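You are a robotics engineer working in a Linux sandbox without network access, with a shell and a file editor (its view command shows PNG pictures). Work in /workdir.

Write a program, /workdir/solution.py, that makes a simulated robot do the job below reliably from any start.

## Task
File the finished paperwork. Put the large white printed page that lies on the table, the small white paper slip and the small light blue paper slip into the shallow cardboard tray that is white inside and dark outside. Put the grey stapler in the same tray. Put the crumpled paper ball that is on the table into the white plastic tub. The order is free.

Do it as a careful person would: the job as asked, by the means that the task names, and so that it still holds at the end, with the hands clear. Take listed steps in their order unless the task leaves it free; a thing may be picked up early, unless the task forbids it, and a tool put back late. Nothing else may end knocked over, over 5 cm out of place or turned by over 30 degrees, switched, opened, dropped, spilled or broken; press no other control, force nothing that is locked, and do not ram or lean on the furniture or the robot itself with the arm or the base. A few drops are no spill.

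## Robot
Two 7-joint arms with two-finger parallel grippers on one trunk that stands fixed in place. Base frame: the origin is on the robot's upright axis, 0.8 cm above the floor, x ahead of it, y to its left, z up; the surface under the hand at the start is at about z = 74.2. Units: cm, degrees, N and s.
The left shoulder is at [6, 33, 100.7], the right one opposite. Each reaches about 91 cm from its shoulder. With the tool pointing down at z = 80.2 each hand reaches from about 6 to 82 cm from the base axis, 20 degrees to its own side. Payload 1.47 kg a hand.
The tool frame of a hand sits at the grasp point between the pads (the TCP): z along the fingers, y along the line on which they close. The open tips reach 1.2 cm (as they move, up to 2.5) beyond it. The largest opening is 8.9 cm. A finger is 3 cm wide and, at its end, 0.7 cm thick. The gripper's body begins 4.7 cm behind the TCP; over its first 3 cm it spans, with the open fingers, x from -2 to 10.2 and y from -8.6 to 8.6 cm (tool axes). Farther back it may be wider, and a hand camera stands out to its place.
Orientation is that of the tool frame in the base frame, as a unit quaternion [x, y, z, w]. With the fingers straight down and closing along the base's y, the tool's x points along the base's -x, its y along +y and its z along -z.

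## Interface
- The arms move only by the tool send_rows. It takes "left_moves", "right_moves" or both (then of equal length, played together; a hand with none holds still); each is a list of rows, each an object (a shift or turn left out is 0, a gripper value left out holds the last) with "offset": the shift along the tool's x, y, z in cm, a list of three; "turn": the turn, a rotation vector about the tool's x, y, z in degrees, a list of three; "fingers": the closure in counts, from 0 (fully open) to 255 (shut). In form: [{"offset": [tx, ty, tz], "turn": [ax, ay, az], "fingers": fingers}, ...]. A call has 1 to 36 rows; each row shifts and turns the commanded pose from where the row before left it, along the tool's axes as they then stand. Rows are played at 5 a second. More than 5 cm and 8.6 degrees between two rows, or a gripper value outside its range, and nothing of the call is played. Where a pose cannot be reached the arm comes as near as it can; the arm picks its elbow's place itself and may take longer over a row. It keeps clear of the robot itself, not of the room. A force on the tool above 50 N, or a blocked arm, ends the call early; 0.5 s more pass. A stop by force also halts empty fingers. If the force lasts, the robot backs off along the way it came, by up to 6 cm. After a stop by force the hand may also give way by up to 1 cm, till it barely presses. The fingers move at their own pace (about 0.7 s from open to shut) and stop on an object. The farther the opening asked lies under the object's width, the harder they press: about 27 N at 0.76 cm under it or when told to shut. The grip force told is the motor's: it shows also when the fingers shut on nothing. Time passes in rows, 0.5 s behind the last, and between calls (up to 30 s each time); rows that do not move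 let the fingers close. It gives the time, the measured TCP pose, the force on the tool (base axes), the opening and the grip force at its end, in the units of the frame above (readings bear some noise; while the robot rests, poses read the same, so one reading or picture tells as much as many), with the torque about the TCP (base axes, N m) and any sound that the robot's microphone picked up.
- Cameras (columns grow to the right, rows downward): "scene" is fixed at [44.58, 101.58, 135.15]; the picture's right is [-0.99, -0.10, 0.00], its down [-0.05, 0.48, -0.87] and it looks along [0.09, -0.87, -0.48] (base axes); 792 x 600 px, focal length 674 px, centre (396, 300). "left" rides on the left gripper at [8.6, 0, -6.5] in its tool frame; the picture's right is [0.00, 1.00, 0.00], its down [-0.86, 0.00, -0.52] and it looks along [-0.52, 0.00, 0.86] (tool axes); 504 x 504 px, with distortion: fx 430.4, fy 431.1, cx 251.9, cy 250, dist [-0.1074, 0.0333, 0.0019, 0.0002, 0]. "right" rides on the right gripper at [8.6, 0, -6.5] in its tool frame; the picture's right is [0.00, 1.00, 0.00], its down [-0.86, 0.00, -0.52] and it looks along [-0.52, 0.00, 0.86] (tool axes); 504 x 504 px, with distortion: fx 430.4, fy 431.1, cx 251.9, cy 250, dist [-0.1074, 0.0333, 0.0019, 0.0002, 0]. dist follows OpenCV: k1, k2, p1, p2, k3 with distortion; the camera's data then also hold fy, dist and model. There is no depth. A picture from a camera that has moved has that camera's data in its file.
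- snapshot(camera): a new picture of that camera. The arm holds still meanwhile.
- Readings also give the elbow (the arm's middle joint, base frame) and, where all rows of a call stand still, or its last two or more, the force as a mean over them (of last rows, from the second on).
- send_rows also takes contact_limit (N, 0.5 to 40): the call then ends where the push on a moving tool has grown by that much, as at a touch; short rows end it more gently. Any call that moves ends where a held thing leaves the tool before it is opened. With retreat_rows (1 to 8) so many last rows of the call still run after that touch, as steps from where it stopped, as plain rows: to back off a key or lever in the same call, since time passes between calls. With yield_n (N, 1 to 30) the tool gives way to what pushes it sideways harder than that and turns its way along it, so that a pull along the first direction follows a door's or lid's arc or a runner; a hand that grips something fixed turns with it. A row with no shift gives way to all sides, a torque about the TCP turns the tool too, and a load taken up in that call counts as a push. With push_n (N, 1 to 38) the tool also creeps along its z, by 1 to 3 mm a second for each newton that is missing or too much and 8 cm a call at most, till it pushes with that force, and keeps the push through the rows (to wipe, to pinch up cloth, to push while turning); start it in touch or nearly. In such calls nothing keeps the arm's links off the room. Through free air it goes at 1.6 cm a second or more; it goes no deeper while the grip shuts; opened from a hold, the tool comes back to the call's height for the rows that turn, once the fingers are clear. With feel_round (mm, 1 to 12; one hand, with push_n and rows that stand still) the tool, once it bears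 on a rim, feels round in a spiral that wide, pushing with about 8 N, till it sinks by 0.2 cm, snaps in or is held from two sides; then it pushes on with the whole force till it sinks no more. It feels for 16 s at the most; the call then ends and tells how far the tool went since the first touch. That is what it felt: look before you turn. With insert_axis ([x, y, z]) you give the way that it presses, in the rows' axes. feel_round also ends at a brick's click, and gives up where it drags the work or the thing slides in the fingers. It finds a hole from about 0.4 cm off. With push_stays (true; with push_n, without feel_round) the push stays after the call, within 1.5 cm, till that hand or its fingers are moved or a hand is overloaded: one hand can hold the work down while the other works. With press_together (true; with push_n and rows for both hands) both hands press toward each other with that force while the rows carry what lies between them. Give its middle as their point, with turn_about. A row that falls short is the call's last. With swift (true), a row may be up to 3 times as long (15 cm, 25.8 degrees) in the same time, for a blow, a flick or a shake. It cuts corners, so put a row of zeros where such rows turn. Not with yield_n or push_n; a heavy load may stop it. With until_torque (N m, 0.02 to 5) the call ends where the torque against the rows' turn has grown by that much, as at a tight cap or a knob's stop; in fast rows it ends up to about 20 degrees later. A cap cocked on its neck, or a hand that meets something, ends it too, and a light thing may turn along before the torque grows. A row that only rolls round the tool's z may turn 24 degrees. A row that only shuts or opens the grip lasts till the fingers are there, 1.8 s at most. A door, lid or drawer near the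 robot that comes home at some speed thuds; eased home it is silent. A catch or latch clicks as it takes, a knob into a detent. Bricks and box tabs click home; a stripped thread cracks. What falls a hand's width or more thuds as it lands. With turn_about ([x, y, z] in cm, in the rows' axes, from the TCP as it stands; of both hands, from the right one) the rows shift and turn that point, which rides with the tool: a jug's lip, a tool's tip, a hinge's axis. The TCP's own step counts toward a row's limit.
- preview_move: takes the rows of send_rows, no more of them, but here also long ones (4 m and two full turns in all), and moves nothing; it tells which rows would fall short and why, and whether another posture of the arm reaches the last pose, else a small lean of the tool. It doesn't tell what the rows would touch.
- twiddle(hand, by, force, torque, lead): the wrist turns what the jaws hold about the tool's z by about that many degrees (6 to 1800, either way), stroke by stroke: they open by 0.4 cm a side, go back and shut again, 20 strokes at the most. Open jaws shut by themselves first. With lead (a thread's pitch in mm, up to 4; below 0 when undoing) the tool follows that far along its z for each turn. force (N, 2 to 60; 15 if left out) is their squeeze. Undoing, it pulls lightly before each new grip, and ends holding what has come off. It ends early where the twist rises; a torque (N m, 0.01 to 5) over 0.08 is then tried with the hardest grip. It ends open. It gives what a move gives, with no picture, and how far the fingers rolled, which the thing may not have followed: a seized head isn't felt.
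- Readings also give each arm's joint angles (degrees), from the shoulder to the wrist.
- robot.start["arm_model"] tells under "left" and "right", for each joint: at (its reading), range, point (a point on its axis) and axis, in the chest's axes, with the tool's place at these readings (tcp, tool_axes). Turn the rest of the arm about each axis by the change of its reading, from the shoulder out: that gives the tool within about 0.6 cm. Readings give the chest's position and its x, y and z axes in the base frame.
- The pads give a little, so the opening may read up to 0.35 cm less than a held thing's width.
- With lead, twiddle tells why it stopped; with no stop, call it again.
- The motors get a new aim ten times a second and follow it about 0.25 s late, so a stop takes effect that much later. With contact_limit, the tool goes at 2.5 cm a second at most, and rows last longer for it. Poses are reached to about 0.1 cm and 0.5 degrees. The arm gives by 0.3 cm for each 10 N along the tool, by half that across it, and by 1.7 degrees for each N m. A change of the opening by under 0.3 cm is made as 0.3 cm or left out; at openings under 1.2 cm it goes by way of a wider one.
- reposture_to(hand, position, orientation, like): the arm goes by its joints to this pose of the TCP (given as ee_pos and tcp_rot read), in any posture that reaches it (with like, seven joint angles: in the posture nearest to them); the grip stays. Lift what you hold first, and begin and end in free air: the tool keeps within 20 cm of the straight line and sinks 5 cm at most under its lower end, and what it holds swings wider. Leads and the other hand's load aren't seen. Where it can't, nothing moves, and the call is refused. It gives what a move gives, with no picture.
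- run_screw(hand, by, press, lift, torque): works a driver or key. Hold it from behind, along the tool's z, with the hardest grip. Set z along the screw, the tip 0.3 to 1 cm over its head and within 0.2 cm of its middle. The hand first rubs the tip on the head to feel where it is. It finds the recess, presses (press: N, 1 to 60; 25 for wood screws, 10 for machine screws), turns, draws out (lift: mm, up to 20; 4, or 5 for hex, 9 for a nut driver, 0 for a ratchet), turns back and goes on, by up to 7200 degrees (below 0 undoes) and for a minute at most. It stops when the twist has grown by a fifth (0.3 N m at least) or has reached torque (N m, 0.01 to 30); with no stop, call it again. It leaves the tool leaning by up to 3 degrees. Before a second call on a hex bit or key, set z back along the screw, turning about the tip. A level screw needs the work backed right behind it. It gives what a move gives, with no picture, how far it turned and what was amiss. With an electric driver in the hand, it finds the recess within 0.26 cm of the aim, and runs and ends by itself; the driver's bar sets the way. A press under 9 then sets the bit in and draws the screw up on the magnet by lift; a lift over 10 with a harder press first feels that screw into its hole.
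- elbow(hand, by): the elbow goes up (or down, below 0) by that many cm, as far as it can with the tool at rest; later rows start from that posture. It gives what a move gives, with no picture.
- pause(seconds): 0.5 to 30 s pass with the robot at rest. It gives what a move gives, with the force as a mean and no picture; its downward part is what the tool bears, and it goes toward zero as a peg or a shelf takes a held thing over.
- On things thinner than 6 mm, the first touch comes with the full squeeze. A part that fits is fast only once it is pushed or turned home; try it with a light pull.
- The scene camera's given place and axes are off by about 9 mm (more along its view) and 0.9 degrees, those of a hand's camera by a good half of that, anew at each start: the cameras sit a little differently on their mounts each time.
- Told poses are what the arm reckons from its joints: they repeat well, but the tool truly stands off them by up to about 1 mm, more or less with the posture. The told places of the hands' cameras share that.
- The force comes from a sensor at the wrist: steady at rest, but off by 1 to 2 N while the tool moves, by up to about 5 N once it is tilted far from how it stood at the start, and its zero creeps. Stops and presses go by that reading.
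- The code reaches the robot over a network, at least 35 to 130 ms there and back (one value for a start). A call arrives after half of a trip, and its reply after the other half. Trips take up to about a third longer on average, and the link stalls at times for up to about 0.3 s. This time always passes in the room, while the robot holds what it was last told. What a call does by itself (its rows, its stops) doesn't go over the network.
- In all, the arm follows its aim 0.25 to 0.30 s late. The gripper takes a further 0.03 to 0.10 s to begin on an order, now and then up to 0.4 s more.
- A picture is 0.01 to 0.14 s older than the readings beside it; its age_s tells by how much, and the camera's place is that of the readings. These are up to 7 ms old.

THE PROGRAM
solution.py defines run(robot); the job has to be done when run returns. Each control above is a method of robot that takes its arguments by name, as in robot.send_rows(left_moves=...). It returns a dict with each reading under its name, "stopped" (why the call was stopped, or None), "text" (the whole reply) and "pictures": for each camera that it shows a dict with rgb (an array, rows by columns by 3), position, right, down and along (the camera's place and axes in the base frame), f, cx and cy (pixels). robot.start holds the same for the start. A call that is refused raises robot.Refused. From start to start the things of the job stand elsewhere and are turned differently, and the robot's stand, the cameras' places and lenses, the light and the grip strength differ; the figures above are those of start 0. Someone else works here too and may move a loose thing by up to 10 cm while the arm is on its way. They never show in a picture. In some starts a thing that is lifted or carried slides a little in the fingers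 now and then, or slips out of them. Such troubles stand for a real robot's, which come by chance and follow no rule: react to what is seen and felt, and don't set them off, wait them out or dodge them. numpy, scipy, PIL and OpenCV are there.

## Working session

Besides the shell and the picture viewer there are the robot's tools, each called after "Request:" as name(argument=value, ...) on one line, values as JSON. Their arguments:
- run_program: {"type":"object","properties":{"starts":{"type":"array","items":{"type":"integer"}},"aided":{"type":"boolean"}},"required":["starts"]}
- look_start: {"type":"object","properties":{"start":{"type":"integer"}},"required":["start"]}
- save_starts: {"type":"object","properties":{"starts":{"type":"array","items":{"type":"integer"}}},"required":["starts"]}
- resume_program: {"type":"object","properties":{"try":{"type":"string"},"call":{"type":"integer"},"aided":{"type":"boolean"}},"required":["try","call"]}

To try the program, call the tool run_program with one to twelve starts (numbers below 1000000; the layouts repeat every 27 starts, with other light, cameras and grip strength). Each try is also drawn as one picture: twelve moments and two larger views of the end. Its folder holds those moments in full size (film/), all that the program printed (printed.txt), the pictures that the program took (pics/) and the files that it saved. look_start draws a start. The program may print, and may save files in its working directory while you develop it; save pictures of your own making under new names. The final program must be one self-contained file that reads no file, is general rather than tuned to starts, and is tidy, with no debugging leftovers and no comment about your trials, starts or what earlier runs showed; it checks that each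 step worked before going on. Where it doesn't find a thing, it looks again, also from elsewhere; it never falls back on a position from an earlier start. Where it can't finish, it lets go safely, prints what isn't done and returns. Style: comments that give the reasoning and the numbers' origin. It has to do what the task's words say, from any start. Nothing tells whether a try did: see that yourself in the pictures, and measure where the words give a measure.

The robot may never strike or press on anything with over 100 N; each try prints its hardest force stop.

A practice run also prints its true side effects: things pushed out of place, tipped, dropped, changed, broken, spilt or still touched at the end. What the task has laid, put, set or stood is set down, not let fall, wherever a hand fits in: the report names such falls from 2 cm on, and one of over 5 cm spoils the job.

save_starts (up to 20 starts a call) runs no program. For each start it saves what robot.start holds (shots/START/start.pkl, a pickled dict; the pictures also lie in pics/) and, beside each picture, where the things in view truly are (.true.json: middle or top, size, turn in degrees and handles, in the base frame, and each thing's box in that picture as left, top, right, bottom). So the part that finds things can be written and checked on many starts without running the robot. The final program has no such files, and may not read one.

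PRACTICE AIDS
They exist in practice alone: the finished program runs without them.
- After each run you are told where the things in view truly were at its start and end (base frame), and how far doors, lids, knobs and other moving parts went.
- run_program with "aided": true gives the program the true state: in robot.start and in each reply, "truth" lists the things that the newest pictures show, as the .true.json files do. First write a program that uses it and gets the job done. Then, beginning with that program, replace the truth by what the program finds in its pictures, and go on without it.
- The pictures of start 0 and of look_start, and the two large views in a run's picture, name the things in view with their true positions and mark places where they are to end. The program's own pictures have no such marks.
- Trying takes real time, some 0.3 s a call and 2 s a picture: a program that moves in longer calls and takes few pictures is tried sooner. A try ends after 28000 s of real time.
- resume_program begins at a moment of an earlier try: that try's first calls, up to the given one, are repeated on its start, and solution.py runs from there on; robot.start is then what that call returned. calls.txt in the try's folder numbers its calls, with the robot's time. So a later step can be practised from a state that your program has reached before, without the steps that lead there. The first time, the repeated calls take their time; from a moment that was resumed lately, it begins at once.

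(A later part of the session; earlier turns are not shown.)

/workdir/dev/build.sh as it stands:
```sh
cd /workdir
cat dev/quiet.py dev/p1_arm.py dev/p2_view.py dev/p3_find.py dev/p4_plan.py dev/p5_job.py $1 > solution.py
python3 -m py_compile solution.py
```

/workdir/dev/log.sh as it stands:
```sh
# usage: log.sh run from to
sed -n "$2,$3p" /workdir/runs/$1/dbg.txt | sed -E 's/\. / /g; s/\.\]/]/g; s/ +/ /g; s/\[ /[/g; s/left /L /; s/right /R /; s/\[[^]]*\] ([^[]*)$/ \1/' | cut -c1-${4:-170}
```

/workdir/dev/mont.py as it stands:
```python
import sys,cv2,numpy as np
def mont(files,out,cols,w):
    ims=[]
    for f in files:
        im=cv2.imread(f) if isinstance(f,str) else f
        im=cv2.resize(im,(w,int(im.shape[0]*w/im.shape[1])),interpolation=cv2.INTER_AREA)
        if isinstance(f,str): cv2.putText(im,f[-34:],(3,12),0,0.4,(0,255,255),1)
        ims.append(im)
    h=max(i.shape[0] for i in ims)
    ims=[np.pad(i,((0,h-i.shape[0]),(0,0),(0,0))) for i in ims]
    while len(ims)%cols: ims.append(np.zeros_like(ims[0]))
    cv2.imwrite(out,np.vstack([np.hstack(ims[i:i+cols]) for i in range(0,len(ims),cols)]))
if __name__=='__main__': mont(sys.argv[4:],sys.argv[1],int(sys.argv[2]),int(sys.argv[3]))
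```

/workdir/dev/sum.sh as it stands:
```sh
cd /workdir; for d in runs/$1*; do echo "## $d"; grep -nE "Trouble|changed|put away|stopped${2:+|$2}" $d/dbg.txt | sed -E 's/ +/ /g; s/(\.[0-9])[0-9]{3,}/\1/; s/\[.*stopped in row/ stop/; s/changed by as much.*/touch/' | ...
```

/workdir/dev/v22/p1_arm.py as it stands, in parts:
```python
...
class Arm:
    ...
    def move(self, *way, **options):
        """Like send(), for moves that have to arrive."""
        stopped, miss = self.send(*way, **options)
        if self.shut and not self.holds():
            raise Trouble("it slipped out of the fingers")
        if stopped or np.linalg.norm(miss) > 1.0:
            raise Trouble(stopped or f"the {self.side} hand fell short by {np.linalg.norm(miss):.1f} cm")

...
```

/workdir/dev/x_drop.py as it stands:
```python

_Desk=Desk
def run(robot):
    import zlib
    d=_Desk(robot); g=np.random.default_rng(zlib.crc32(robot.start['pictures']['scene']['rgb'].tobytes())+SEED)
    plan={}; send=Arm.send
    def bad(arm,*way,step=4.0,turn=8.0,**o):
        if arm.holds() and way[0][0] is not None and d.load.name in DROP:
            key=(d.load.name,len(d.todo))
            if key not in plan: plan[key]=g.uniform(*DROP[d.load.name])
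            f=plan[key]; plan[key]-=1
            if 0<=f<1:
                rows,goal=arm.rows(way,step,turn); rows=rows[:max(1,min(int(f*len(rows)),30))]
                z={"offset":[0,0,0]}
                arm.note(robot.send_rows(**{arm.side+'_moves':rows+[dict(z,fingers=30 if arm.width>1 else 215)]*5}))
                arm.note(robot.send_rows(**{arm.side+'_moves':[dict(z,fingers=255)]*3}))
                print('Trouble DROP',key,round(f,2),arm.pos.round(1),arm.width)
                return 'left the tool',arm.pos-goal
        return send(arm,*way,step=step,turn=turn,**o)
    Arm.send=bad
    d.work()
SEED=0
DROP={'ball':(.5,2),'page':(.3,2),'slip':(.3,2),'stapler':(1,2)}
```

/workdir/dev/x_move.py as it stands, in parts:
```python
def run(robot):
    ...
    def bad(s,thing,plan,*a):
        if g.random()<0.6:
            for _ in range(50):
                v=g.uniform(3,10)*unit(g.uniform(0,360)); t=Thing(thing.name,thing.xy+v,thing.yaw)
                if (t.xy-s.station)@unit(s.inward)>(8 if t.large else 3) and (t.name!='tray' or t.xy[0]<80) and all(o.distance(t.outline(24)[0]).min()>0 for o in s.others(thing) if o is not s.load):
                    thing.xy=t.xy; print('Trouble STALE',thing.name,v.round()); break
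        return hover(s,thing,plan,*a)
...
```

Request:
run_program(starts=[5003,5028,5047,5076,5050,5051], aided=true)

```text
start 5003: the program ran to its end; ended at 424 s after 198 calls; force stops 0; side effects: none; picture: runs/023_start5003/film.png
truly, at the start (base frame, cm): first printed page middle [44.0, -33.0, 76.0], its own corners [[53.1, -14.3, 76.0], [31.6, -16.4, 76.0], [35.0, -51.8, 76.3], [56.5, -49.7, 76.2]], 100% lying open; cardboard tray top [76.3, -26.5, 76.3], turned -174.0 degrees; loose job slip middle [45.2, -6.8, 76.0], its own corners [[40.3, -10.8, 76.0], [50.7, -10.1, 76.0], [50.2, -2.7, 76.0], [39.7, -3.5, 76.0]], 100% lying open; loose order slip middle [70.4, 2.0, 76.0], its own corners [[66.1, 6.7, 76.0], [67.4, -3.7, 76.0], [74.8, -2.8, 76.0], [73.4, 7.7, 76.0]], 100% lying open; stapler middle [57.6, -57.7, 76.8], turned -84.0 degrees; paper ball middle [54.9, -7.9, 78.0], turned 58.0 degrees; white tub middle [37.1, 24.2, 81.0], turned 4.0 degrees
truly, at the end (base frame, cm): first printed page middle [76.4, -26.1, 76.3], its own corners [[85.0, -7.1, 76.2], [63.6, -9.6, 76.2], [67.7, -45.0, 76.7], [89.2, -42.5, 76.6]], 100% lying open; cardboard tray top [76.3, -26.5, 76.3], turned -174.0 degrees; loose job slip middle [72.9, -17.7, 76.3], its own corners [[77.1, -22.5, 76.3], [76.0, -12.0, 76.2], [68.6, -12.9, 76.2], [69.8, -23.3, 76.3]], 100% lying open; loose order slip middle [71.7, -30.3, 76.4], its own corners [[67.5, -25.5, 76.3], [68.6, -35.9, 76.4], [76.0, -35.1, 76.4], [74.8, -24.6, 76.3]], 100% lying open; stapler middle [75.3, -39.8, 77.2], turned -83.0 degrees; paper ball middle [37.0, 25.9, 78.3], turned 23.0 degrees; white tub middle [37.1, 24.2, 81.0], turned 4.0 degrees
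truly, parts that move: stapler arm turns from 0 (shut) to 5 (open) degrees: -0 at the start, -0 to -0 on the way, -0 at the end; staple carrier turns from 0 (shut) to 10 (open) degrees: -0 at the start, -0 to -0 on the way, -0 at the end; punch lever turns from 0 (shut) to 17 (open) degrees: -0 at the start, -0 to -0 on the way, -0 at the end; ink pad lid turns from 0 (shut) to 178 (open) degrees: 178 at the start, 178 to 178 on the way, 178 at the end; staple magazine slides from 0 (shut) to 60 (open) mm: 0 at the start, 0 to 0 on the way, -0 at the end

start 5028: the program ran to its end; ended at 411 s after 202 calls; force stops 0; side effects: none; picture: runs/023_start5028/film.png
truly, at the start (base frame, cm): first printed page middle [45.7, -19.7, 75.5], its own corners [[54.9, -1.0, 75.5], [33.4, -2.9, 75.5], [36.5, -38.3, 75.9], [58.0, -36.5, 75.7]], 100% lying open; cardboard tray top [78.0, -13.4, 75.8], turned -174.0 degrees; loose job slip middle [47.1, 6.6, 75.6], its own corners [[42.1, 2.6, 75.5], [52.6, 3.2, 75.5], [52.1, 10.6, 75.5], [41.6, 9.9, 75.5]], 100% lying open; loose order slip middle [72.4, 15.1, 75.5], its own corners [[68.1, 19.9, 75.5], [69.3, 9.5, 75.5], [76.7, 10.4, 75.5], [75.5, 20.8, 75.5]], 100% lying open; stapler middle [59.1, -44.5, 76.3], turned -84.0 degrees; paper ball middle [55.1, 5.2, 77.5], turned -150.0 degrees; white tub middle [46.3, 26.1, 80.5], turned -13.0 degrees
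truly, at the end (base frame, cm): first printed page middle [77.6, -13.2, 75.8], its own corners [[86.5, 5.6, 75.7], [65.0, 3.3, 75.7], [68.8, -32.1, 76.3], [90.3, -29.8, 76.1]], 100% lying open; cardboard tray top [78.0, -13.4, 75.8], turned -174.0 degrees; loose job slip middle [71.8, -4.6, 75.8], its own corners [[76.1, -9.4, 75.8], [74.9, 1.0, 75.8], [67.5, 0.2, 75.8], [68.8, -10.3, 75.8]], 100% lying open; loose order slip middle [73.0, -17.0, 75.9], its own corners [[68.7, -12.2, 75.9], [69.9, -22.7, 75.9], [77.2, -21.8, 75.9], [76.1, -11.4, 75.9]], 100% lying open; stapler middle [77.0, -26.3, 76.7], turned -84.0 degrees; paper ball middle [45.4, 24.3, 77.8], turned -46.0 degrees; white tub middle [46.3, 26.1, 80.5], turned -13.0 degrees
truly, parts that move: stapler arm turns from 0 (shut) to 5 (open) degrees: -0 at the start, -0 to -0 on the way, -0 at the end; staple magazine slides from 0 (shut) to 60 (open) mm: 0 at the start, 0 to 0 on the way, -0 at the end; staple carrier turns from 0 (shut) to 10 (open) degrees: -0 at the start, -0 to -0 on the way, -0 at the end; punch lever turns from 0 (shut) to 17 (open) degrees: -0 at the start, -0 to -0 on the way, -0 at the end; ink pad lid turns from 0 (shut) to 178 (open) degrees: 178 at the start, 178 to 178 on the way, 178 at the end

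start 5047: the program ran to its end; ended at 389 s after 190 calls; force stops 0; side effects: none; picture: runs/023_start5047/film.png
truly, at the start (base frame, cm): first printed page middle [36.3, -28.1, 74.9], its own corners [[48.4, -11.2, 74.9], [26.8, -9.6, 74.9], [24.2, -45.1, 75.2], [45.7, -46.7, 75.1]], 100% lying open; cardboard tray top [69.2, -27.1, 75.2], turned 176.0 degrees; loose job slip middle [41.9, -2.4, 74.9], its own corners [[36.3, -5.6, 74.9], [46.7, -6.6, 74.9], [47.4, 0.7, 74.9], [37.0, 1.8, 74.9]], 100% lying open; loose order slip middle [68.2, 2.0, 74.9], its own corners [[64.7, 7.4, 74.9], [64.3, -3.1, 74.9], [71.6, -3.4, 74.9], [72.1, 7.0, 74.9]], 100% lying open; stapler middle [45.5, -54.8, 75.7], turned -94.0 degrees; paper ball middle [67.4, 16.0, 76.9], turned 3.0 degrees; white tub middle [39.7, 18.5, 79.9], turned -77.0 degrees
truly, at the end (base frame, cm): first printed page middle [68.7, -27.0, 75.2], its own corners [[80.8, -10.0, 75.1], [59.2, -8.5, 75.1], [56.7, -43.9, 75.7], [78.2, -45.5, 75.5]], 100% lying open; cardboard tray top [69.1, -27.1, 75.2], turned 176.0 degrees; loose job slip middle [69.7, -17.9, 75.2], its own corners [[73.1, -23.3, 75.2], [73.7, -12.8, 75.1], [66.3, -12.4, 75.1], [65.7, -22.9, 75.2]], 100% lying open; loose order slip middle [69.1, -30.2, 75.3], its own corners [[65.7, -24.7, 75.2], [65.0, -35.2, 75.3], [72.4, -35.7, 75.3], [73.1, -25.2, 75.2]], 100% lying open; stapler middle [67.9, -39.8, 76.1], turned -94.0 degrees; paper ball middle [37.5, 17.9, 77.2], turned 32.0 degrees; white tub middle [39.8, 18.5, 79.9], turned -77.0 degrees
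truly, parts that move: stapler arm turns from 0 (shut) to 5 (open) degrees: -0 at the start, -0 to -0 on the way, -0 at the end; staple carrier turns from 0 (shut) to 10 (open) degrees: -0 at the start, -0 to -0 on the way, -0 at the end; staple magazine slides from 0 (shut) to 60 (open) mm: 0 at the start, 0 to 0 on the way, -0 at the end; punch lever turns from 0 (shut) to 17 (open) degrees: -0 at the start, -0 to -0 on the way, -0 at the end; ink pad lid turns from 0 (shut) to 178 (open) degrees: 178 at the start, 178 to 178 on the way, 178 at the end

start 5076: the program ran to its end; ended at 393 s after 194 calls; force stops 0; side effects: none; picture: runs/023_start5076/film.png
truly, at the start (base frame, cm): first printed page middle [36.6, -31.3, 74.7], its own corners [[49.6, -15.0, 74.7], [28.2, -12.2, 74.7], [23.7, -47.5, 75.0], [45.1, -50.3, 74.9]], 100% lying open; cardboard tray top [69.5, -32.0, 75.0], turned 173.0 degrees; loose job slip middle [43.6, -5.9, 74.7], its own corners [[37.8, -8.8, 74.7], [48.2, -10.3, 74.7], [49.3, -3.0, 74.7], [38.9, -1.5, 74.7]], 100% lying open; loose order slip middle [70.1, -2.9, 74.7], its own corners [[66.9, 2.7, 74.7], [65.9, -7.8, 74.7], [73.3, -8.5, 74.7], [74.3, 2.0, 74.7]], 100% lying open; stapler middle [44.4, -58.3, 75.5], turned -97.0 degrees; paper ball middle [52.2, -5.9, 76.7], turned 18.0 degrees; white tub middle [43.1, 22.1, 79.7], turned -164.0 degrees
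truly, at the end (base frame, cm): first printed page middle [69.4, -32.2, 75.0], its own corners [[82.1, -15.7, 74.9], [60.7, -13.2, 74.9], [56.6, -48.6, 75.5], [78.1, -51.1, 75.3]], 100% lying open; cardboard tray top [69.5, -32.0, 75.0], turned 173.0 degrees; loose job slip middle [70.6, -23.4, 75.0], its own corners [[73.7, -29.0, 75.0], [74.9, -18.6, 75.0], [67.5, -17.7, 74.9], [66.3, -28.2, 75.0]], 100% lying open; loose order slip middle [69.6, -35.0, 75.1], its own corners [[66.5, -29.4, 75.0], [65.3, -39.8, 75.1], [72.7, -40.7, 75.1], [73.9, -30.2, 75.0]], 100% lying open; stapler middle [68.0, -44.6, 75.9], turned -97.0 degrees; paper ball middle [42.3, 24.3, 77.0], turned -17.0 degrees; white tub middle [43.1, 22.1, 79.7], turned -164.0 degrees
truly, parts that move: stapler arm turns from 0 (shut) to 5 (open) degrees: -0 at the start, -0 to -0 on the way, -0 at the end; staple carrier turns from 0 (shut) to 10 (open) degrees: -0 at the start, -0 to -0 on the way, -0 at the end; staple magazine slides from 0 (shut) to 60 (open) mm: 0 at the start, 0 to 0 on the way, -0 at the end; punch lever turns from 0 (shut) to 17 (open) degrees: -0 at the start, -0 to -0 on the way, -0 at the end; ink pad lid turns from 0 (shut) to 178 (open) degrees: 178 at the start, 178 to 178 on the way, 178 at the end

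start 5050: the program ran to its end; ended at 402 s after 196 calls; force stops 0; side effects: none; picture: runs/023_start5050/film.png
truly, at the start (base frame, cm): first printed page middle [34.1, -26.4, 74.9], its own corners [[46.0, -9.3, 74.9], [24.5, -7.9, 74.9], [22.2, -43.4, 75.3], [43.7, -44.8, 75.1]], 100% lying open; cardboard tray top [67.0, -25.1, 75.2], turned 177.0 degrees; loose job slip middle [39.5, -0.6, 75.0], its own corners [[33.9, -3.8, 74.9], [44.4, -4.8, 74.9], [45.0, 2.6, 74.9], [34.6, 3.5, 75.0]], 100% lying open; loose order slip middle [65.8, 4.0, 75.0], its own corners [[62.3, 9.4, 74.9], [61.9, -1.1, 74.9], [69.3, -1.4, 74.9], [69.6, 9.1, 74.9]], 100% lying open; stapler middle [43.5, -52.9, 75.7], turned -93.0 degrees; paper ball middle [55.8, 9.4, 77.0], turned -52.0 degrees; white tub middle [37.6, 17.0, 79.9], turned -9.0 degrees
truly, at the end (base frame, cm): first printed page middle [67.1, -25.2, 75.3], its own corners [[79.1, -8.1, 75.1], [57.5, -6.6, 75.1], [55.1, -42.1, 75.7], [76.6, -43.7, 75.6]], 100% lying open; cardboard tray top [67.0, -25.1, 75.2], turned 177.0 degrees; loose job slip middle [67.3, -16.1, 75.3], its own corners [[70.7, -21.6, 75.3], [71.2, -11.1, 75.2], [63.9, -10.7, 75.2], [63.3, -21.2, 75.3]], 100% lying open; loose order slip middle [66.5, -28.0, 75.4], its own corners [[63.0, -22.6, 75.3], [62.5, -33.1, 75.4], [69.9, -33.4, 75.4], [70.4, -22.9, 75.3]], 100% lying open; stapler middle [64.6, -38.1, 76.2], turned -92.0 degrees; paper ball middle [37.4, 23.5, 77.3], turned -131.0 degrees; white tub middle [36.9, 22.3, 79.9], turned -8.0 degrees
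truly, parts that move: stapler arm turns from 0 (shut) to 5 (open) degrees: -0 at the start, -0 to -0 on the way, -0 at the end; staple carrier turns from 0 (shut) to 10 (open) degrees: -0 at the start, -0 to -0 on the way, -0 at the end; staple magazine slides from 0 (shut) to 60 (open) mm: 0 at the start, 0 to 0 on the way, -0 at the end; punch lever turns from 0 (shut) to 17 (open) degrees: -0 at the start, -0 to -0 on the way, -0 at the end; ink pad lid turns from 0 (shut) to 178 (open) degrees: 178 at the start, 178 to 178 on the way, 178 at the end

start 5051: the program ran to its end; ended at 358 s after 178 calls; force stops 0; side effects: none; picture: runs/023_start5051/film.png
truly, at the start (base frame, cm): first printed page middle [34.2, -32.3, 74.8], its own corners [[46.7, -15.6, 74.8], [25.2, -13.5, 74.8], [21.8, -48.9, 75.1], [43.3, -51.0, 74.9]], 100% lying open; cardboard tray top [67.1, -31.9, 75.1], turned 175.0 degrees; loose job slip middle [40.4, -6.7, 74.8], its own corners [[34.7, -9.7, 74.8], [45.1, -11.0, 74.8], [46.0, -3.6, 74.8], [35.6, -2.4, 74.8]], 100% lying open; loose order slip middle [66.8, -2.8, 74.8], its own corners [[63.4, 2.6, 74.8], [62.7, -7.8, 74.8], [70.1, -8.3, 74.8], [70.8, 2.2, 74.8]], 100% lying open; stapler middle [42.9, -59.1, 75.5], turned -95.0 degrees; paper ball middle [71.2, 7.8, 76.8], turned 56.0 degrees; white tub middle [39.4, 21.4, 79.7], turned -5.0 degrees; cardboard tray middle [67.5, -31.1, 77.2], turned 175.0 degrees
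truly, at the end (base frame, cm): first printed page middle [66.9, -31.2, 75.1], its own corners [[78.8, -14.1, 75.0], [57.2, -12.7, 74.9], [55.0, -48.2, 75.5], [76.6, -49.6, 75.4]], 100% lying open; cardboard tray top [67.1, -31.9, 75.1], turned 175.0 degrees; loose job slip middle [67.8, -22.9, 75.1], its own corners [[71.1, -28.5, 75.1], [71.9, -18.0, 75.0], [64.6, -17.4, 75.0], [63.7, -27.9, 75.1]], 99% lying open; loose order slip middle [66.8, -35.0, 75.2], its own corners [[70.1, -40.5, 75.2], [71.0, -30.1, 75.1], [63.6, -29.5, 75.1], [62.7, -39.9, 75.2]], 100% lying open; stapler middle [64.6, -44.8, 76.0], turned -95.0 degrees; paper ball middle [39.5, 23.2, 77.1], turned -23.0 degrees; white tub middle [39.4, 21.3, 79.8], turned -5.0 degrees
truly, parts that move: stapler arm turns from 0 (shut) to 5 (open) degrees: -0 at the start, -0 to -0 on the way, -0 at the end; staple carrier turns from 0 (shut) to 10 (open) degrees: -0 at the start, -0 to -0 on the way, -0 at the end; staple magazine slides from 0 (shut) to 60 (open) mm: 0 at the start, 0 to 0 on the way, -0 at the end; punch lever turns from 0 (shut) to 17 (open) degrees: -0 at the start, -0 to -0 on the way, -0 at the end; ink pad lid turns from 0 (shut) to 178 (open) degrees: 178 at the start, 178 to 178 on the way, 178 at the end
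```

```bash
cd /workdir/dev && sh sum.sh 023 | sed -E 's/[0-9]+: changed //g; s/Trouble STALE/S/g'; sh log.sh 023_start5050 18 48 170
```

```text
## runs/023_start5003
26:S ball [4. 1.]|35:S tub [4. 8.]|41: left 83.4  stop 33 (left hand): the force on the tool touch|25.8|73:S tray [-0. -8.]|203.4|94:S slip [-6. 3.]|109:S slip [3. 1.]|129:S tray [-6. -7.]|24.1|148:S slip [-7. 4.]|186:S slip [7. 2.]|210:S tray [-7. 5.]|25.5|17.4|241:All is put away.|
## runs/023_start5028
27:S ball [ 2. -5.]|41: left 81.0  stop 33 (left hand): the force on the tool touch|20.0|58:S page [5. 4.]|214.6|109:S slip [-1. -4.]|130:S tray [-7. -3.]|19.2|151:S slip [7. 1.]|176:S slip [-7. -6.]|192:S slip [-0. 4.]|213:S tray [-4. -3.]|25.1|236:S tray [-2. 6.]|19.5|250:All is put away.|
## runs/023_start5047
33:S tub [ 8. -0.]|39: left 74.5  stop 33 (left hand): the force on the tool touch|21.9|53:S page [ 1. -7.]|197.5|104:S slip [-2. 3.]|125:S tray [-3. 1.]|19.0|144:S slip [-3. 3.]|172:S slip [-1. -7.]|26.0|17.208|222:All is put away.|
## runs/023_start5050
23.7|53:S page [-1. -4.]|197.5|104:S slip [-2. -3.]|19.3|141:S slip [2. 5.]|157:S slip [-1. -5.]|191:S tray [5. 2.]|24.9|208:S stapler [-2. 3.]|17.2|230:All is put away.|
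## runs/023_start5051
26:S ball [ 7. -6.]|37: left 76.3  stop 33 (left hand): the force on the tool touch|20.2|51:S page [ 3. -1.]|73:S tray [-4. -3.]|193.248|94:S slip [-2. -3.]|110:S slip [3. 3.]|18.9|158:S slip [-2. 4.]|24.0|16.4|207:All is put away.|
## runs/023_start5076
26:S ball [ 4. -7.]|42:S tub [-3. -7.]|48: left 79.8  stop 33 (left hand): the force on the tool touch|24.1|63:S page [-4. 2.]|184.9|102:S slip [ 2. -3.]|19.7|165:S slip [ 8. -4.]|180:S slip [ 1. -8.]|201:S tray [-6. 0.]|21.024|225:S tray [-4. -3.]|231: right 383.2  stop 19 (right hand): the force on the tool touch|16.344|238:All is put away.|
table 75.00528970364121 [18.30717811 -57 ] -2.976699468111762 {'left': array([-0.42940296, 0.91346646, 0.73369512, 0.34842974, -0.02077286,
 0.2852822 ]), 'right': array([0.32392624, -0.05208242, 0.33378001, 0.10730363, 0.40398036,
 -0.23219878])} 40 0.06082908336771159 (np.float32(67.87646), np.float32(37.043575))
survey page [34.1 -26.4] 86 0.94; slip [39.5 -0.7] 175 1.00; slip [65.7 3.9] 88 1.00; tub [37.6 17 ] 171 0.91; ball [55.7 9.5] 0 0.99; tray [67.2 -24.3] 86 0.81; stapler 
 L 50.2 [32.93 19.4 117.58] [-27 22 -11] 8.88 [-0.1 0.5 -0.2] [10 -52 8 131 12 76 -11]  
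 seen tub 37.54 17.02 171.4 1.0
===== ball
 L 52.5 [51.03 11.92 95.56] [-26 22 -10] 8.88 [0.4 -0.1 -0.3] [4 -9 21 137 6 26 -5]  
 seen ball 55.71 9.53 0.0 0.98
 L 54.1 [55.72 9.56 91.08] [-25 0 -0] 8.88 [-0.2 0.6 0.4] [6 19 22 103 -8 59 6]  
 seen ball 55.93 9.39 0.0 0.89
 L 55.6 [55.94 9.41 84.62] [-25 -0 -0] 7.99 [0.1 -0.1 0 ] [7 25 20 107 -11 50 7]  
 L 59.1 [55.92 9.45 78.04] [-25 -0 -0] 7.99 [-0.3 0.1 0 ] [7 32 20 108 -15 42 10]  
 L 61.0 [55.98 9.4 78.19] [-25 -0 0] 3.17 [-0.7 0.8 2.9] [7 32 20 108 -16 43 10]  
 L 63.5 [55.89 9.4 91.03] [-25 -0 0] 3.17 [-0.2 0.2 0 ] [5 20 23 102 -9 60 6]  
 L 67.3 [37.79 18.9 91.64] [-98 -1 -8] 3.17 [-0.4 -0.4 -0.2] [2 -22 17 147 18 54 -91]  
 watch tub 0.28 1.24 -1.19 0.42
 seen tub 36.89 21.95 171.8 0.87
 L 68.8 [37.16 23.96 91.85] [-98 -1 -8] 3.17 [-0.3 0.1 -0.3] [-2 -26 13 150 16 57 -98]  
 watch tub 0.9 0.01 -0.0 -0.0
 L 76.0 [37.15 23.83 78.87] [-98 -1 -8] 3.12 [0.2 0.3 -0.2] [-0 -6 15 159 20 28 -102]  
 L 77.5 [37.14 23.83 78.87] [-98 -1 -8] 7.49 [-0.1 0.4 -0.2] [-0 -6 15 159 20 28 -102]  
 L 79.7 [37.16 23.85 91.05] [-98 -1 -8] 7.49 [0 0.6 0 ] [-2 -26 14 151 17 55 -98]  
 L 82.7 [31.98 23.72 117.6 ] [-19 24 -9] 8.88 [0 0.2 -0.4] [-21 -61 16 131 26 86 -27]  
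 seen tub 36.8 22.27 171.7 1.0
 changed 23.7024
 L 86.9 [46.18 39.08 122.64] [96 3 -29] 8.88 [0 0.5 -0.5] [-51 -3 23 81 30 111 77]  
 R 90.4 [62.06 -23.87 117.49] [-3 25 -1] 8.88 [-0.5 -0.3 -0.3] [-20 0 32 91 -7 65 17]  
 R 91.9 [62.04 -23.95 117.55] [-3 25 -1] 8.88 [-0.3 -0.2 -0.3] [-20 0 32 91 -7 65 17]  
 seen tray 67.21 -24.26 86.6 0.9
===== page
```

```bash
cd /workdir/dev && sed -i "s/^SEED=0/SEED=1/; s/^DROP=.*/DROP={'ball':(.8,1.7),'page':(.25,.8),'slip':(.5,1.3),'stapler':(1.2,1.8)}/" x_drop.py && sh build.sh dev/x_drop.py
```

```text
(no output)
```

Request:
run_program(starts=[5052,5053,5054,5055,5056,5058], aided=true)

```text
start 5052: the program ran to its end; ended at 677 s after 325 calls; force stops 0; side effects: stapler tipped; picture: runs/024_start5052/film.png
truly, at the start (base frame, cm): first printed page middle [36.9, -18.9, 74.3], its own corners [[46.7, -0.6, 74.3], [25.1, -1.7, 74.3], [27.1, -37.3, 74.6], [48.6, -36.1, 74.4]], 100% lying open; cardboard tray top [69.4, -13.7, 74.5], turned -176.0 degrees; loose job slip middle [39.1, 7.3, 74.3], its own corners [[34.0, 3.4, 74.3], [44.5, 3.8, 74.3], [44.2, 11.2, 74.3], [33.7, 10.8, 74.3]], 100% lying open; loose order slip middle [64.6, 15.0, 74.3], its own corners [[60.5, 19.9, 74.3], [61.4, 9.5, 74.3], [68.8, 10.1, 74.3], [67.9, 20.6, 74.3]], 100% lying open; stapler middle [49.4, -44.1, 75.0], turned -86.0 degrees; paper ball middle [53.4, 9.8, 76.3], turned -177.0 degrees; white tub middle [42.5, 28.6, 79.2], turned 82.0 degrees
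truly, at the end (base frame, cm): first printed page middle [69.1, -13.7, 74.6], its own corners [[79.0, 4.7, 74.5], [57.4, 3.5, 74.4], [59.3, -32.0, 75.0], [80.9, -30.8, 74.9]], 100% lying open; cardboard tray top [69.4, -13.7, 74.5], turned -176.0 degrees; loose job slip middle [68.7, -4.9, 74.6], its own corners [[72.6, -10.0, 74.6], [72.1, 0.5, 74.5], [64.7, 0.2, 74.5], [65.3, -10.3, 74.6]], 100% lying open; loose order slip middle [69.4, -16.3, 74.7], its own corners [[65.4, -11.3, 74.6], [66.1, -21.8, 74.7], [73.4, -21.3, 74.7], [72.8, -10.8, 74.6]], 100% lying open; stapler middle [68.8, -26.8, 76.3], turned 118.0 degrees; paper ball middle [40.7, 28.8, 76.6], turned -176.0 degrees; white tub middle [42.5, 28.6, 79.2], turned 82.0 degrees
truly, parts that move: stapler arm turns from 0 (shut) to 5 (open) degrees: -0 at the start, -0 to 1.4 on the way, -0 at the end; staple carrier turns from 0 (shut) to 10 (open) degrees: -0 at the start, -0 to 9.1 on the way, -0 at the end; staple magazine slides from 0 (shut) to 60 (open) mm: 0 at the start, 0 to 0 on the way, -0 at the end; punch lever turns from 0 (shut) to 17 (open) degrees: -0 at the start, -0 to -0 on the way, -0 at the end; ink pad lid turns from 0 (shut) to 178 (open) degrees: 178 at the start, 178 to 178 on the way, 178 at the end

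start 5053: the program ran to its end; ended at 783 s after 414 calls; force stops 0; side effects: stapler tipped; stapler was dropped, not set down; stapler was let fall 6 cm into its place; picture: runs/024_start5053/film.png
truly, at the start (base frame, cm): first printed page middle [39.1, -25.1, 74.8], its own corners [[48.8, -6.6, 74.8], [27.2, -8.0, 74.8], [29.5, -43.5, 75.1], [51.1, -42.2, 74.9]], 100% lying open; cardboard tray top [71.6, -19.6, 75.1], turned -176.0 degrees; loose job slip middle [41.1, 1.1, 74.8], its own corners [[36.0, -2.8, 74.8], [46.5, -2.3, 74.8], [46.2, 5.0, 74.8], [35.7, 4.6, 74.8]], 100% lying open; loose order slip middle [66.6, 9.1, 74.8], its own corners [[62.4, 14.0, 74.8], [63.4, 3.5, 74.8], [70.8, 4.2, 74.8], [69.8, 14.7, 74.8]], 100% lying open; stapler middle [51.9, -50.2, 75.5], turned -86.0 degrees; paper ball middle [59.1, 23.3, 76.8], turned 8.0 degrees; white tub middle [36.6, 21.4, 79.7], turned -86.0 degrees; rubber stamp middle [53.4, 44.2, 78.6], turned -96.0 degrees; stapler arm middle [51.8, -50.2, 78.7], turned to -0.0 degrees (shut 0.0, open 5.0); slip pad middle [66.1, 35.1, 75.1], turned -81.0 degrees; staple carrier middle [51.9, -50.2, 77.5], turned to -0.0 degrees (shut 0.0, open 10.0); cardboard tray middle [71.8, -18.7, 77.2], turned -176.0 degrees
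truly, at the end (base frame, cm): first printed page middle [71.7, -18.8, 76.6], its own corners [[82.1, -2.7, 77.2], [60.8, -1.9, 79.3], [62.6, -37.0, 79.0], [83.8, -34.6, 79.1]], 96% lying open; cardboard tray top [71.6, -19.5, 75.1], turned -175.0 degrees; loose job slip middle [70.5, -10.4, 76.3], its own corners [[74.7, -15.2, 75.8], [73.6, -4.8, 76.7], [66.2, -5.6, 76.5], [67.4, -16.0, 75.8]], 100% lying open; loose order slip middle [71.5, -22.0, 76.2], its own corners [[67.3, -17.1, 75.9], [68.3, -27.6, 76.3], [75.6, -26.9, 76.1], [74.7, -16.4, 76.4]], 100% lying open; stapler middle [66.3, -42.5, 76.3], turned 106.0 degrees; paper ball middle [30.4, 20.6, 77.1], turned -109.0 degrees; white tub middle [31.7, 21.1, 79.8], turned -87.0 degrees
truly, parts that move: stapler arm turns from 0 (shut) to 5 (open) degrees: -0 at the start, -0 to -0 on the way, -0 at the end; staple carrier turns from 0 (shut) to 10 (open) degrees: -0 at the start, -0 to 8.9 on the way, -0 at the end; staple magazine slides from 0 (shut) to 60 (open) mm: 0 at the start, 0 to 0 on the way, 0 at the end; punch lever turns from 0 (shut) to 17 (open) degrees: -0 at the start, -0 to -0 on the way, -0 at the end; ink pad lid turns from 0 (shut) to 178 (open) degrees: 178 at the start, 178 to 178 on the way, 178 at the end; punch pins slides from 0 (shut) to 9 (open) mm: -0 at the start, -0 to -0 on the way, -0 at the end

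start 5054: the program ran to its end; ended at 626 s after 314 calls; force stops 0; side effects: tray was pushed out of place; stapler was dropped, not set down; stapler was let fall 7 cm into its place; picture: runs/024_start5054/film.png
truly, at the start (base frame, cm): first printed page middle [38.9, -26.8, 74.9], its own corners [[52.0, -10.6, 74.9], [30.6, -7.7, 74.9], [25.9, -43.0, 75.3], [47.3, -45.9, 75.1]], 100% lying open; cardboard tray top [71.8, -27.7, 75.2], turned 173.0 degrees; loose job slip middle [46.0, -1.5, 75.0], its own corners [[40.3, -4.3, 74.9], [50.7, -6.0, 74.9], [51.8, 1.4, 74.9], [41.4, 3.0, 75.0]], 100% lying open; loose order slip middle [72.6, 1.3, 75.0], its own corners [[69.4, 6.9, 74.9], [68.4, -3.5, 74.9], [75.7, -4.3, 74.9], [76.8, 6.2, 74.9]], 100% lying open; stapler middle [46.5, -53.9, 75.7], turned -97.0 degrees; paper ball middle [72.4, 13.6, 77.0], turned -119.0 degrees; white tub middle [43.6, 27.6, 79.9], turned -146.0 degrees
truly, at the end (base frame, cm): first printed page middle [63.6, -27.8, 75.3], its own corners [[75.4, -10.6, 75.1], [53.8, -9.5, 75.1], [51.9, -45.0, 75.8], [73.5, -46.1, 75.6]], 100% lying open; cardboard tray top [65.3, -26.8, 75.2], turned 177.0 degrees; loose job slip middle [57.2, -18.1, 75.3], its own corners [[60.5, -23.6, 75.3], [61.2, -13.1, 75.2], [53.8, -12.7, 75.2], [53.2, -23.1, 75.3]], 100% lying open; loose order slip middle [56.7, -30.1, 75.4], its own corners [[53.3, -24.7, 75.3], [52.7, -35.1, 75.4], [60.1, -35.6, 75.4], [60.6, -25.1, 75.3]], 100% lying open; paper ball middle [42.6, 29.3, 77.3], turned 175.0 degrees; white tub middle [43.6, 27.6, 79.9], turned -146.0 degrees
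truly, parts that move: stapler arm turns from 0 (shut) to 5 (open) degrees: -0 at the start, -0 to -0 on the way, -0 at the end; staple carrier turns from 0 (shut) to 10 (open) degrees: -0 at the start, -0 to -0 on the way, -0 at the end; punch lever turns from 0 (shut) to 17 (open) degrees: -0 at the start, -0 to -0 on the way, -0 at the end; ink pad lid turns from 0 (shut) to 178 (open) degrees: 178 at the start, 178 to 178 on the way, 178 at the end; staple magazine slides from 0 (shut) to 60 (open) mm: -0 at the start, -0 to -0 on the way, 0 at the end

start 5055: the program ran to its end; ended at 609 s after 284 calls; force stops 0; side effects: stapler tipped; stapler was dropped, not set down; picture: runs/024_start5055/film.png
truly, at the start (base frame, cm): first printed page middle [40.2, -15.2, 74.7], its own corners [[49.5, 3.5, 74.7], [27.9, 1.6, 74.7], [31.0, -33.9, 75.1], [52.6, -32.0, 74.9]], 100% lying open; cardboard tray top [72.5, -8.9, 75.0], turned -174.0 degrees; loose job slip middle [41.6, 11.1, 74.8], its own corners [[36.6, 7.0, 74.7], [47.1, 7.7, 74.7], [46.6, 15.1, 74.7], [36.2, 14.4, 74.7]], 100% lying open; loose order slip middle [66.9, 19.6, 74.8], its own corners [[62.6, 24.4, 74.7], [63.9, 14.0, 74.7], [71.2, 14.8, 74.7], [70.0, 25.3, 74.7]], 100% lying open; stapler middle [53.6, -40.0, 75.5], turned -84.0 degrees; paper ball middle [49.7, 9.7, 76.7], turned -150.0 degrees; white tub middle [40.8, 30.6, 79.7], turned -13.0 degrees; stapler arm middle [53.5, -40.0, 78.7], turned to -0.0 degrees (shut 0.0, open 5.0)
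truly, at the end (base frame, cm): first printed page middle [72.0, -9.1, 75.1], its own corners [[80.9, 9.7, 74.9], [59.4, 7.5, 74.9], [63.1, -27.9, 75.5], [84.5, -25.7, 75.4]], 100% lying open; cardboard tray top [72.5, -9.0, 75.0], turned -174.0 degrees; loose job slip middle [71.3, -0.2, 75.1], its own corners [[75.6, -5.0, 75.1], [74.3, 5.5, 75.0], [67.0, 4.6, 75.0], [68.2, -5.9, 75.1]], 100% lying open; loose order slip middle [76.0, -9.8, 75.1], its own corners [[69.8, -8.1, 75.1], [76.4, -16.2, 75.1], [82.2, -11.5, 75.1], [75.5, -3.4, 75.1]], 100% lying open; stapler middle [74.4, -22.2, 76.8], turned -10.0 degrees; paper ball middle [40.3, 27.8, 77.0], turned -135.0 degrees; white tub middle [40.9, 30.6, 79.7], turned -13.0 degrees
truly, parts that move: stapler arm turns from 0 (shut) to 5 (open) degrees: -0 at the start, -0 to -0 on the way, -0 at the end; staple magazine slides from 0 (shut) to 60 (open) mm: 0 at the start, 0 to 0 on the way, 0 at the end; staple carrier turns from 0 (shut) to 10 (open) degrees: -0 at the start, -0 to -0 on the way, -0 at the end; punch lever turns from 0 (shut) to 17 (open) degrees: -0 at the start, -0 to -0 on the way, -0 at the end; ink pad lid turns from 0 (shut) to 178 (open) degrees: 178 at the start, 178 to 178 on the way, 178 at the end

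start 5056: the program ran to its end; ended at 701 s after 340 calls; force stops 0; side effects: stapler was dropped, not set down; stapler was let fall 6 cm into its place; picture: runs/024_start5056/film.png
truly, at the start (base frame, cm): first printed page middle [35.5, -24.3, 75.0], its own corners [[45.6, -6.0, 75.0], [24.0, -6.9, 75.0], [25.4, -42.5, 75.3], [47.0, -41.6, 75.1]], 100% lying open; cardboard tray top [68.0, -19.5, 75.3], turned -177.0 degrees; loose job slip middle [38.1, 1.9, 75.0], its own corners [[32.9, -1.9, 75.0], [43.4, -1.7, 75.0], [43.3, 5.7, 75.0], [32.8, 5.5, 75.0]], 100% lying open; loose order slip middle [63.8, 9.3, 75.0], its own corners [[59.7, 14.2, 75.0], [60.4, 3.8, 75.0], [67.8, 4.3, 75.0], [67.1, 14.8, 75.0]], 100% lying open; stapler middle [47.6, -49.7, 75.7], turned -87.0 degrees; paper ball middle [64.2, 21.2, 77.0], turned 35.0 degrees; white tub middle [31.1, 27.6, 79.9], turned -21.0 degrees; rubber stamp middle [51.4, 44.7, 78.8], turned -97.0 degrees; slip pad middle [63.9, 35.3, 75.3], turned -82.0 degrees
truly, at the end (base frame, cm): first printed page middle [68.0, -19.5, 75.3], its own corners [[77.7, -1.1, 75.2], [56.1, -2.5, 75.2], [58.4, -38.0, 75.8], [79.9, -36.6, 75.6]], 100% lying open; cardboard tray top [68.1, -19.5, 75.3], turned -177.0 degrees; loose job slip middle [67.6, -11.0, 75.3], its own corners [[71.5, -16.1, 75.3], [71.1, -5.6, 75.2], [63.7, -5.9, 75.2], [64.1, -16.4, 75.3]], 100% lying open; loose order slip middle [68.0, -22.8, 75.4], its own corners [[64.1, -17.8, 75.3], [64.6, -28.2, 75.4], [72.0, -27.8, 75.4], [71.4, -17.4, 75.3]], 100% lying open; stapler middle [58.9, -42.2, 75.7], turned -90.0 degrees; paper ball middle [30.2, 26.4, 77.3], turned 96.0 degrees; white tub middle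 [31.1, 27.6, 80.0], turned -21.0 degrees
truly, parts that move: stapler arm turns from 0 (shut) to 5 (open) degrees: -0 at the start, -0 to -0 on the way, -0 at the end; staple carrier turns from 0 (shut) to 10 (open) degrees: -0 at the start, -0 to -0 on the way, -0 at the end; staple magazine slides from 0 (shut) to 60 (open) mm: 0 at the start, 0 to 0 on the way, 0 at the end; punch lever turns from 0 (shut) to 17 (open) degrees: -0 at the start, -0 to -0 on the way, -0 at the end; ink pad lid turns from 0 (shut) to 178 (open) degrees: 178 at the start, 178 to 178 on the way, 178 at the end

start 5058: the program ran to its end; ended at 678 s after 335 calls; force stops 1, the hardest at 50 N; side effects: stapler was dropped, not set down; stapler was let fall 7 cm into its place; picture: runs/024_start5058/film.png
truly, at the start (base frame, cm): first printed page middle [35.4, -21.0, 74.5], its own corners [[47.4, -4.0, 74.5], [25.8, -2.6, 74.5], [23.5, -38.1, 74.9], [45.0, -39.5, 74.7]], 100% lying open; cardboard tray top [68.3, -19.7, 74.8], turned 177.0 degrees; loose job slip middle [40.8, 4.7, 74.6], its own corners [[35.2, 1.5, 74.5], [45.7, 0.6, 74.5], [46.3, 7.9, 74.5], [35.9, 8.9, 74.5]], 100% lying open; loose order slip middle [67.1, 9.3, 74.6], its own corners [[63.5, 14.7, 74.5], [63.2, 4.2, 74.5], [70.6, 4.0, 74.5], [70.9, 14.5, 74.5]], 100% lying open; stapler middle [44.8, -47.6, 75.3], turned -93.0 degrees; paper ball middle [50.9, 4.5, 76.5], turned 161.0 degrees; white tub middle [38.9, 26.0, 79.5], turned 154.0 degrees
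truly, at the end (base frame, cm): first printed page middle [68.3, -19.4, 74.9], its own corners [[79.9, -2.1, 74.7], [58.3, -1.1, 74.7], [56.6, -36.6, 75.3], [78.2, -37.7, 75.2]], 100% lying open; cardboard tray top [68.7, -19.5, 74.8], turned 178.0 degrees; loose job slip middle [68.9, -11.0, 74.9], its own corners [[72.4, -16.4, 74.9], [72.9, -5.9, 74.8], [65.5, -5.5, 74.8], [65.0, -16.0, 74.9]], 100% lying open; loose order slip middle [68.1, -23.0, 75.0], its own corners [[64.7, -17.5, 74.9], [64.1, -28.0, 75.0], [71.5, -28.4, 75.0], [72.1, -18.0, 74.9]], 100% lying open; stapler middle [55.6, -42.4, 75.3], turned -90.0 degrees; paper ball middle [38.3, 24.1, 76.8], turned -81.0 degrees; white tub middle [38.9, 26.0, 79.5], turned 154.0 degrees
truly, parts that move: stapler arm turns from 0 (shut) to 5 (open) degrees: -0 at the start, -0 to -0 on the way, -0 at the end; staple carrier turns from 0 (shut) to 10 (open) degrees: -0 at the start, -0 to -0 on the way, -0 at the end; staple magazine slides from 0 (shut) to 60 (open) mm: 0 at the start, 0 to 0 on the way, 0 at the end; punch lever turns from 0 (shut) to 17 (open) degrees: -0 at the start, -0 to -0 on the way, -0 at the end; ink pad lid turns from 0 (shut) to 178 (open) degrees: 178 at the start, 178 to 178 on the way, 178 at the end
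```

```bash
cd /workdir/dev && sh sum.sh 024 | sed -E 's/[0-9]+: changed //g; s/Trouble (with the )?//g; s/it slipped out of the fingers/slip/g'
```

```text
## runs/024_start5052
37:DROP ('ball', 5) 0.1 [52.7 11.9 90.5] 0.0|38:ball: slip|0.0|24.3|89:DROP ('page', 4) 0.39 [ 28. -56.8 86.7] 0.0|90:page: slip|0.0|191.5|169:DROP ('slip', 3) 0.89 [ 29.6 -56.6 87.5] 0.0|170:slip: slip|0.0|18.7|256:DROP ('slip', 2) 0.7 [ 28.1 -56.8 85. ] 0.0|257:slip: slip|0.1|18.8|308:DROP ('stapler', 1) 0.51 [ 60. -37. 84.9] 0.0|309:stapler: slip|1.9|37.7|371:All is put away.|
## runs/024_start5053
37:DROP ('ball', 5) 0.39 [50. 21.4 91.2] 0.0|38:ball: slip|0.0|89: left 152.8  stop 4 (left hand): the held thing left the tool; the commanded pose is now the measured one |90:ball: stopped in row 4 (left hand): the held thing left the tool; the commanded pose is no|91: left 153.3  stop 1 (left hand): the held thing left the tool; the commanded pose is now the measured one |0.0|21.96|139:DROP ('page', 4) 0.37 [ 30. -56.7 86.8] 0.16|140:page: left the tool|0.0|191.808|255:DROP ('slip', 3) 0.04 [ 34.7 -56.4 90.1] 0.0|256:slip: slip|0.0|22.8|353:DROP ('slip', 2) 0.88 [ 31.6 -56.6 87.7] 0.0|354:slip: slip|0.3|23.2|404:DROP ('stapler', 1) 0.74 [ 65.8 -39.5 85.5] 0.0|405:stapler: slip|0.072|423: right 706.0  stop 10 (right hand): the force on the tool touch|424:stapler: stopped in row 10 (right hand): the force on the tool touch|0.0|436: right 721.4  stop 10 (right hand): the force on the tool touch|437:stapler: stopped in row 10 (right hand): the force on the tool touch|0.1|449: right 735.6  stop 10 (right hand): the force on the tool touch|450:stapler: stopped in row 10 (right hand): the force on the tool touch|0.2|473: right 756.2  stop 10 (right hand): the force on the tool touch|474:stapler: stopped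 in row 10 (right hand): the force on the tool touch|0.3|487: right 773.6  stop 10 (right hand): the force on the tool touch|488:stapler: stopped in row 10 (right hand): the force on the tool touch|0.216|495:Not put away: stapler|
## runs/024_start5054
36:DROP ('ball', 5) 0.94 [72.1 13.5 89.7] 0.0|37:ball: slip|0.0|55: left 101.3  stop 33 (left hand): the force on the tool touch|20.9|87:DROP ('page', 4) 0.54 [ 28.2 -58. 90.7] 0.0|88:page: slip|0.0|202.248|168:DROP ('slip', 3) 0.08 [ 30. -58. 90.3] 0.0|169:slip: slip|0.6|21.4|272:DROP ('slip', 2) 0.59 [ 22.9 -57.1 84.3] 0.14|273:slip: left the tool|0.0|21.2|328:DROP ('stapler', 1) 0.67 [ 60.6 -47.4 85.6] 0.0|329:stapler: slip|0.4|353:stapler: the tray is gone from its place|356: right 613.9  stop 4 (right hand): the force on the tool touch|102.6|365:All is put away.|
## runs/024_start5055
34:DROP ('ball', 5) 0.04 [49.9 10.7 90.7] 0.0|35:ball: slip|0.0|54: left 100.0  stop 33 (left hand): the force on the tool touch|24.9|88:DROP ('page', 4) 0.37 [ 33.2 -56.9 87. ] 0.0|89:page: slip|0.0|194.6|168:DROP ('slip', 3) 0.12 [ 42.5 -54.6 90.2] 0.0|169:slip: slip|0.0|18.2|266:DROP ('slip', 2) 0.6 [ 32.4 -56.7 84.2] 0.17|267:slip: left the tool|0.4|24.0|320:DROP ('stapler', 1) 0.76 [ 68.5 -27.6 85.5] 0.0|321:stapler: slip|51.7|329:All is put away.|
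## runs/024_start5056
37:DROP ('ball', 5) 0.27 [56.2 21.8 91.4] 0.0|38:ball: slip|0.0|23.328|91:DROP ('page', 4) 0.33 [ 25.2 -57. 85.9] 0.16|92:page: left the tool|0.1|191.3|175:DROP ('slip', 3) 0.71 [ 25.9 -56.6 85.5] 0.08|176:slip: left the tool|0.0|17.784|266:DROP ('slip', 2) 0.67 [ 25.8 -56.8 85.5] 0.08|267:slip: left the tool|0.1|20.52|323:DROP ('stapler', 1) 0.58 [ 58.8 -42.4 85.4] 0.0|324:stapler: slip|0.7|338: right 633.3  stop 7 (right hand): the force on the tool touch|339:stapler: stopped in row 7 (right hand): the force on the tool touch|0.1|351: right 647.0  stop 8 (right hand): the force on the tool touch|352:stapler: stopped in row 8 (right hand): the force on the tool touch|0.216|364: right 661.6  stop 8 (right hand): the force on the tool touch|365:stapler: stopped in row 8 (right hand): the force on the tool touch|0.0|377: right 676.9  stop 8 (right hand): the force on the tool touch|378:stapler: stopped in row 8 (right hand): the force on the tool touch|0.4|390: right 691.1  stop 7 (right hand): the force on the tool touch|391:stapler: stopped in row 7 (right hand): the force on the tool touch|0.3|398:Not put away: stapler|
## runs/024_start5058
38:DROP ('ball', 5) 0.13 [50.3 6.6 90.6] 0.0|39:ball: slip|0.0|19.9|93:DROP ('page', 4) 0.73 [ 31.1 -57.4 94.1] 0.0|94:page: slip|0.0|193.0|173:DROP ('slip', 3) 0.91 [ 23.7 -57.2 87.5] 0.0|174:slip: slip|0.0|18.2|261:DROP ('slip', 2) 0.53 [ 20.6 -57.1 82.7] 0.16|262:slip: left the tool|0.648|23.3|318:DROP ('stapler', 1) 0.5 [ 55. -42.7 85. ] 0.0|319:stapler: slip|0.2|332: right 605.2  stop 10 (right hand): the force on the tool touch|333:stapler: stopped in row 10 (right hand): the force on the tool touch|0.1|345: right 619.1  stop 10 (right hand): the force on the tool touch|346:stapler: stopped in row 10 (right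 hand): the force on the tool touch|0.0|358: right 634.7  stop 10 (right hand): the force on the tool touch|359:stapler: stopped in row 10 (right hand): the force on the tool touch|0.1|371: right 650.9  stop 10 (right hand): the force on the tool touch|372:stapler: stopped in row 10 (right hand): the force on the tool touch|0.288|385: right 666.9  stop 10 (right hand): the force on the tool passed its limit at 50 N (the readings are from |386:stapler: stopped in row 10 (right hand): the force on the tool passed its limit at 50 N (|0.1|393:Not put away: stapler|
```

```bash
cd /workdir/dev && python3 mont.py /tmp/m.png 3 460 $(for n in 5052 5053 5054 5055 5056 5058; do ls ../runs/024_start$n/pics/*right.png | tail -1; done)
```

```text
(no output)
```

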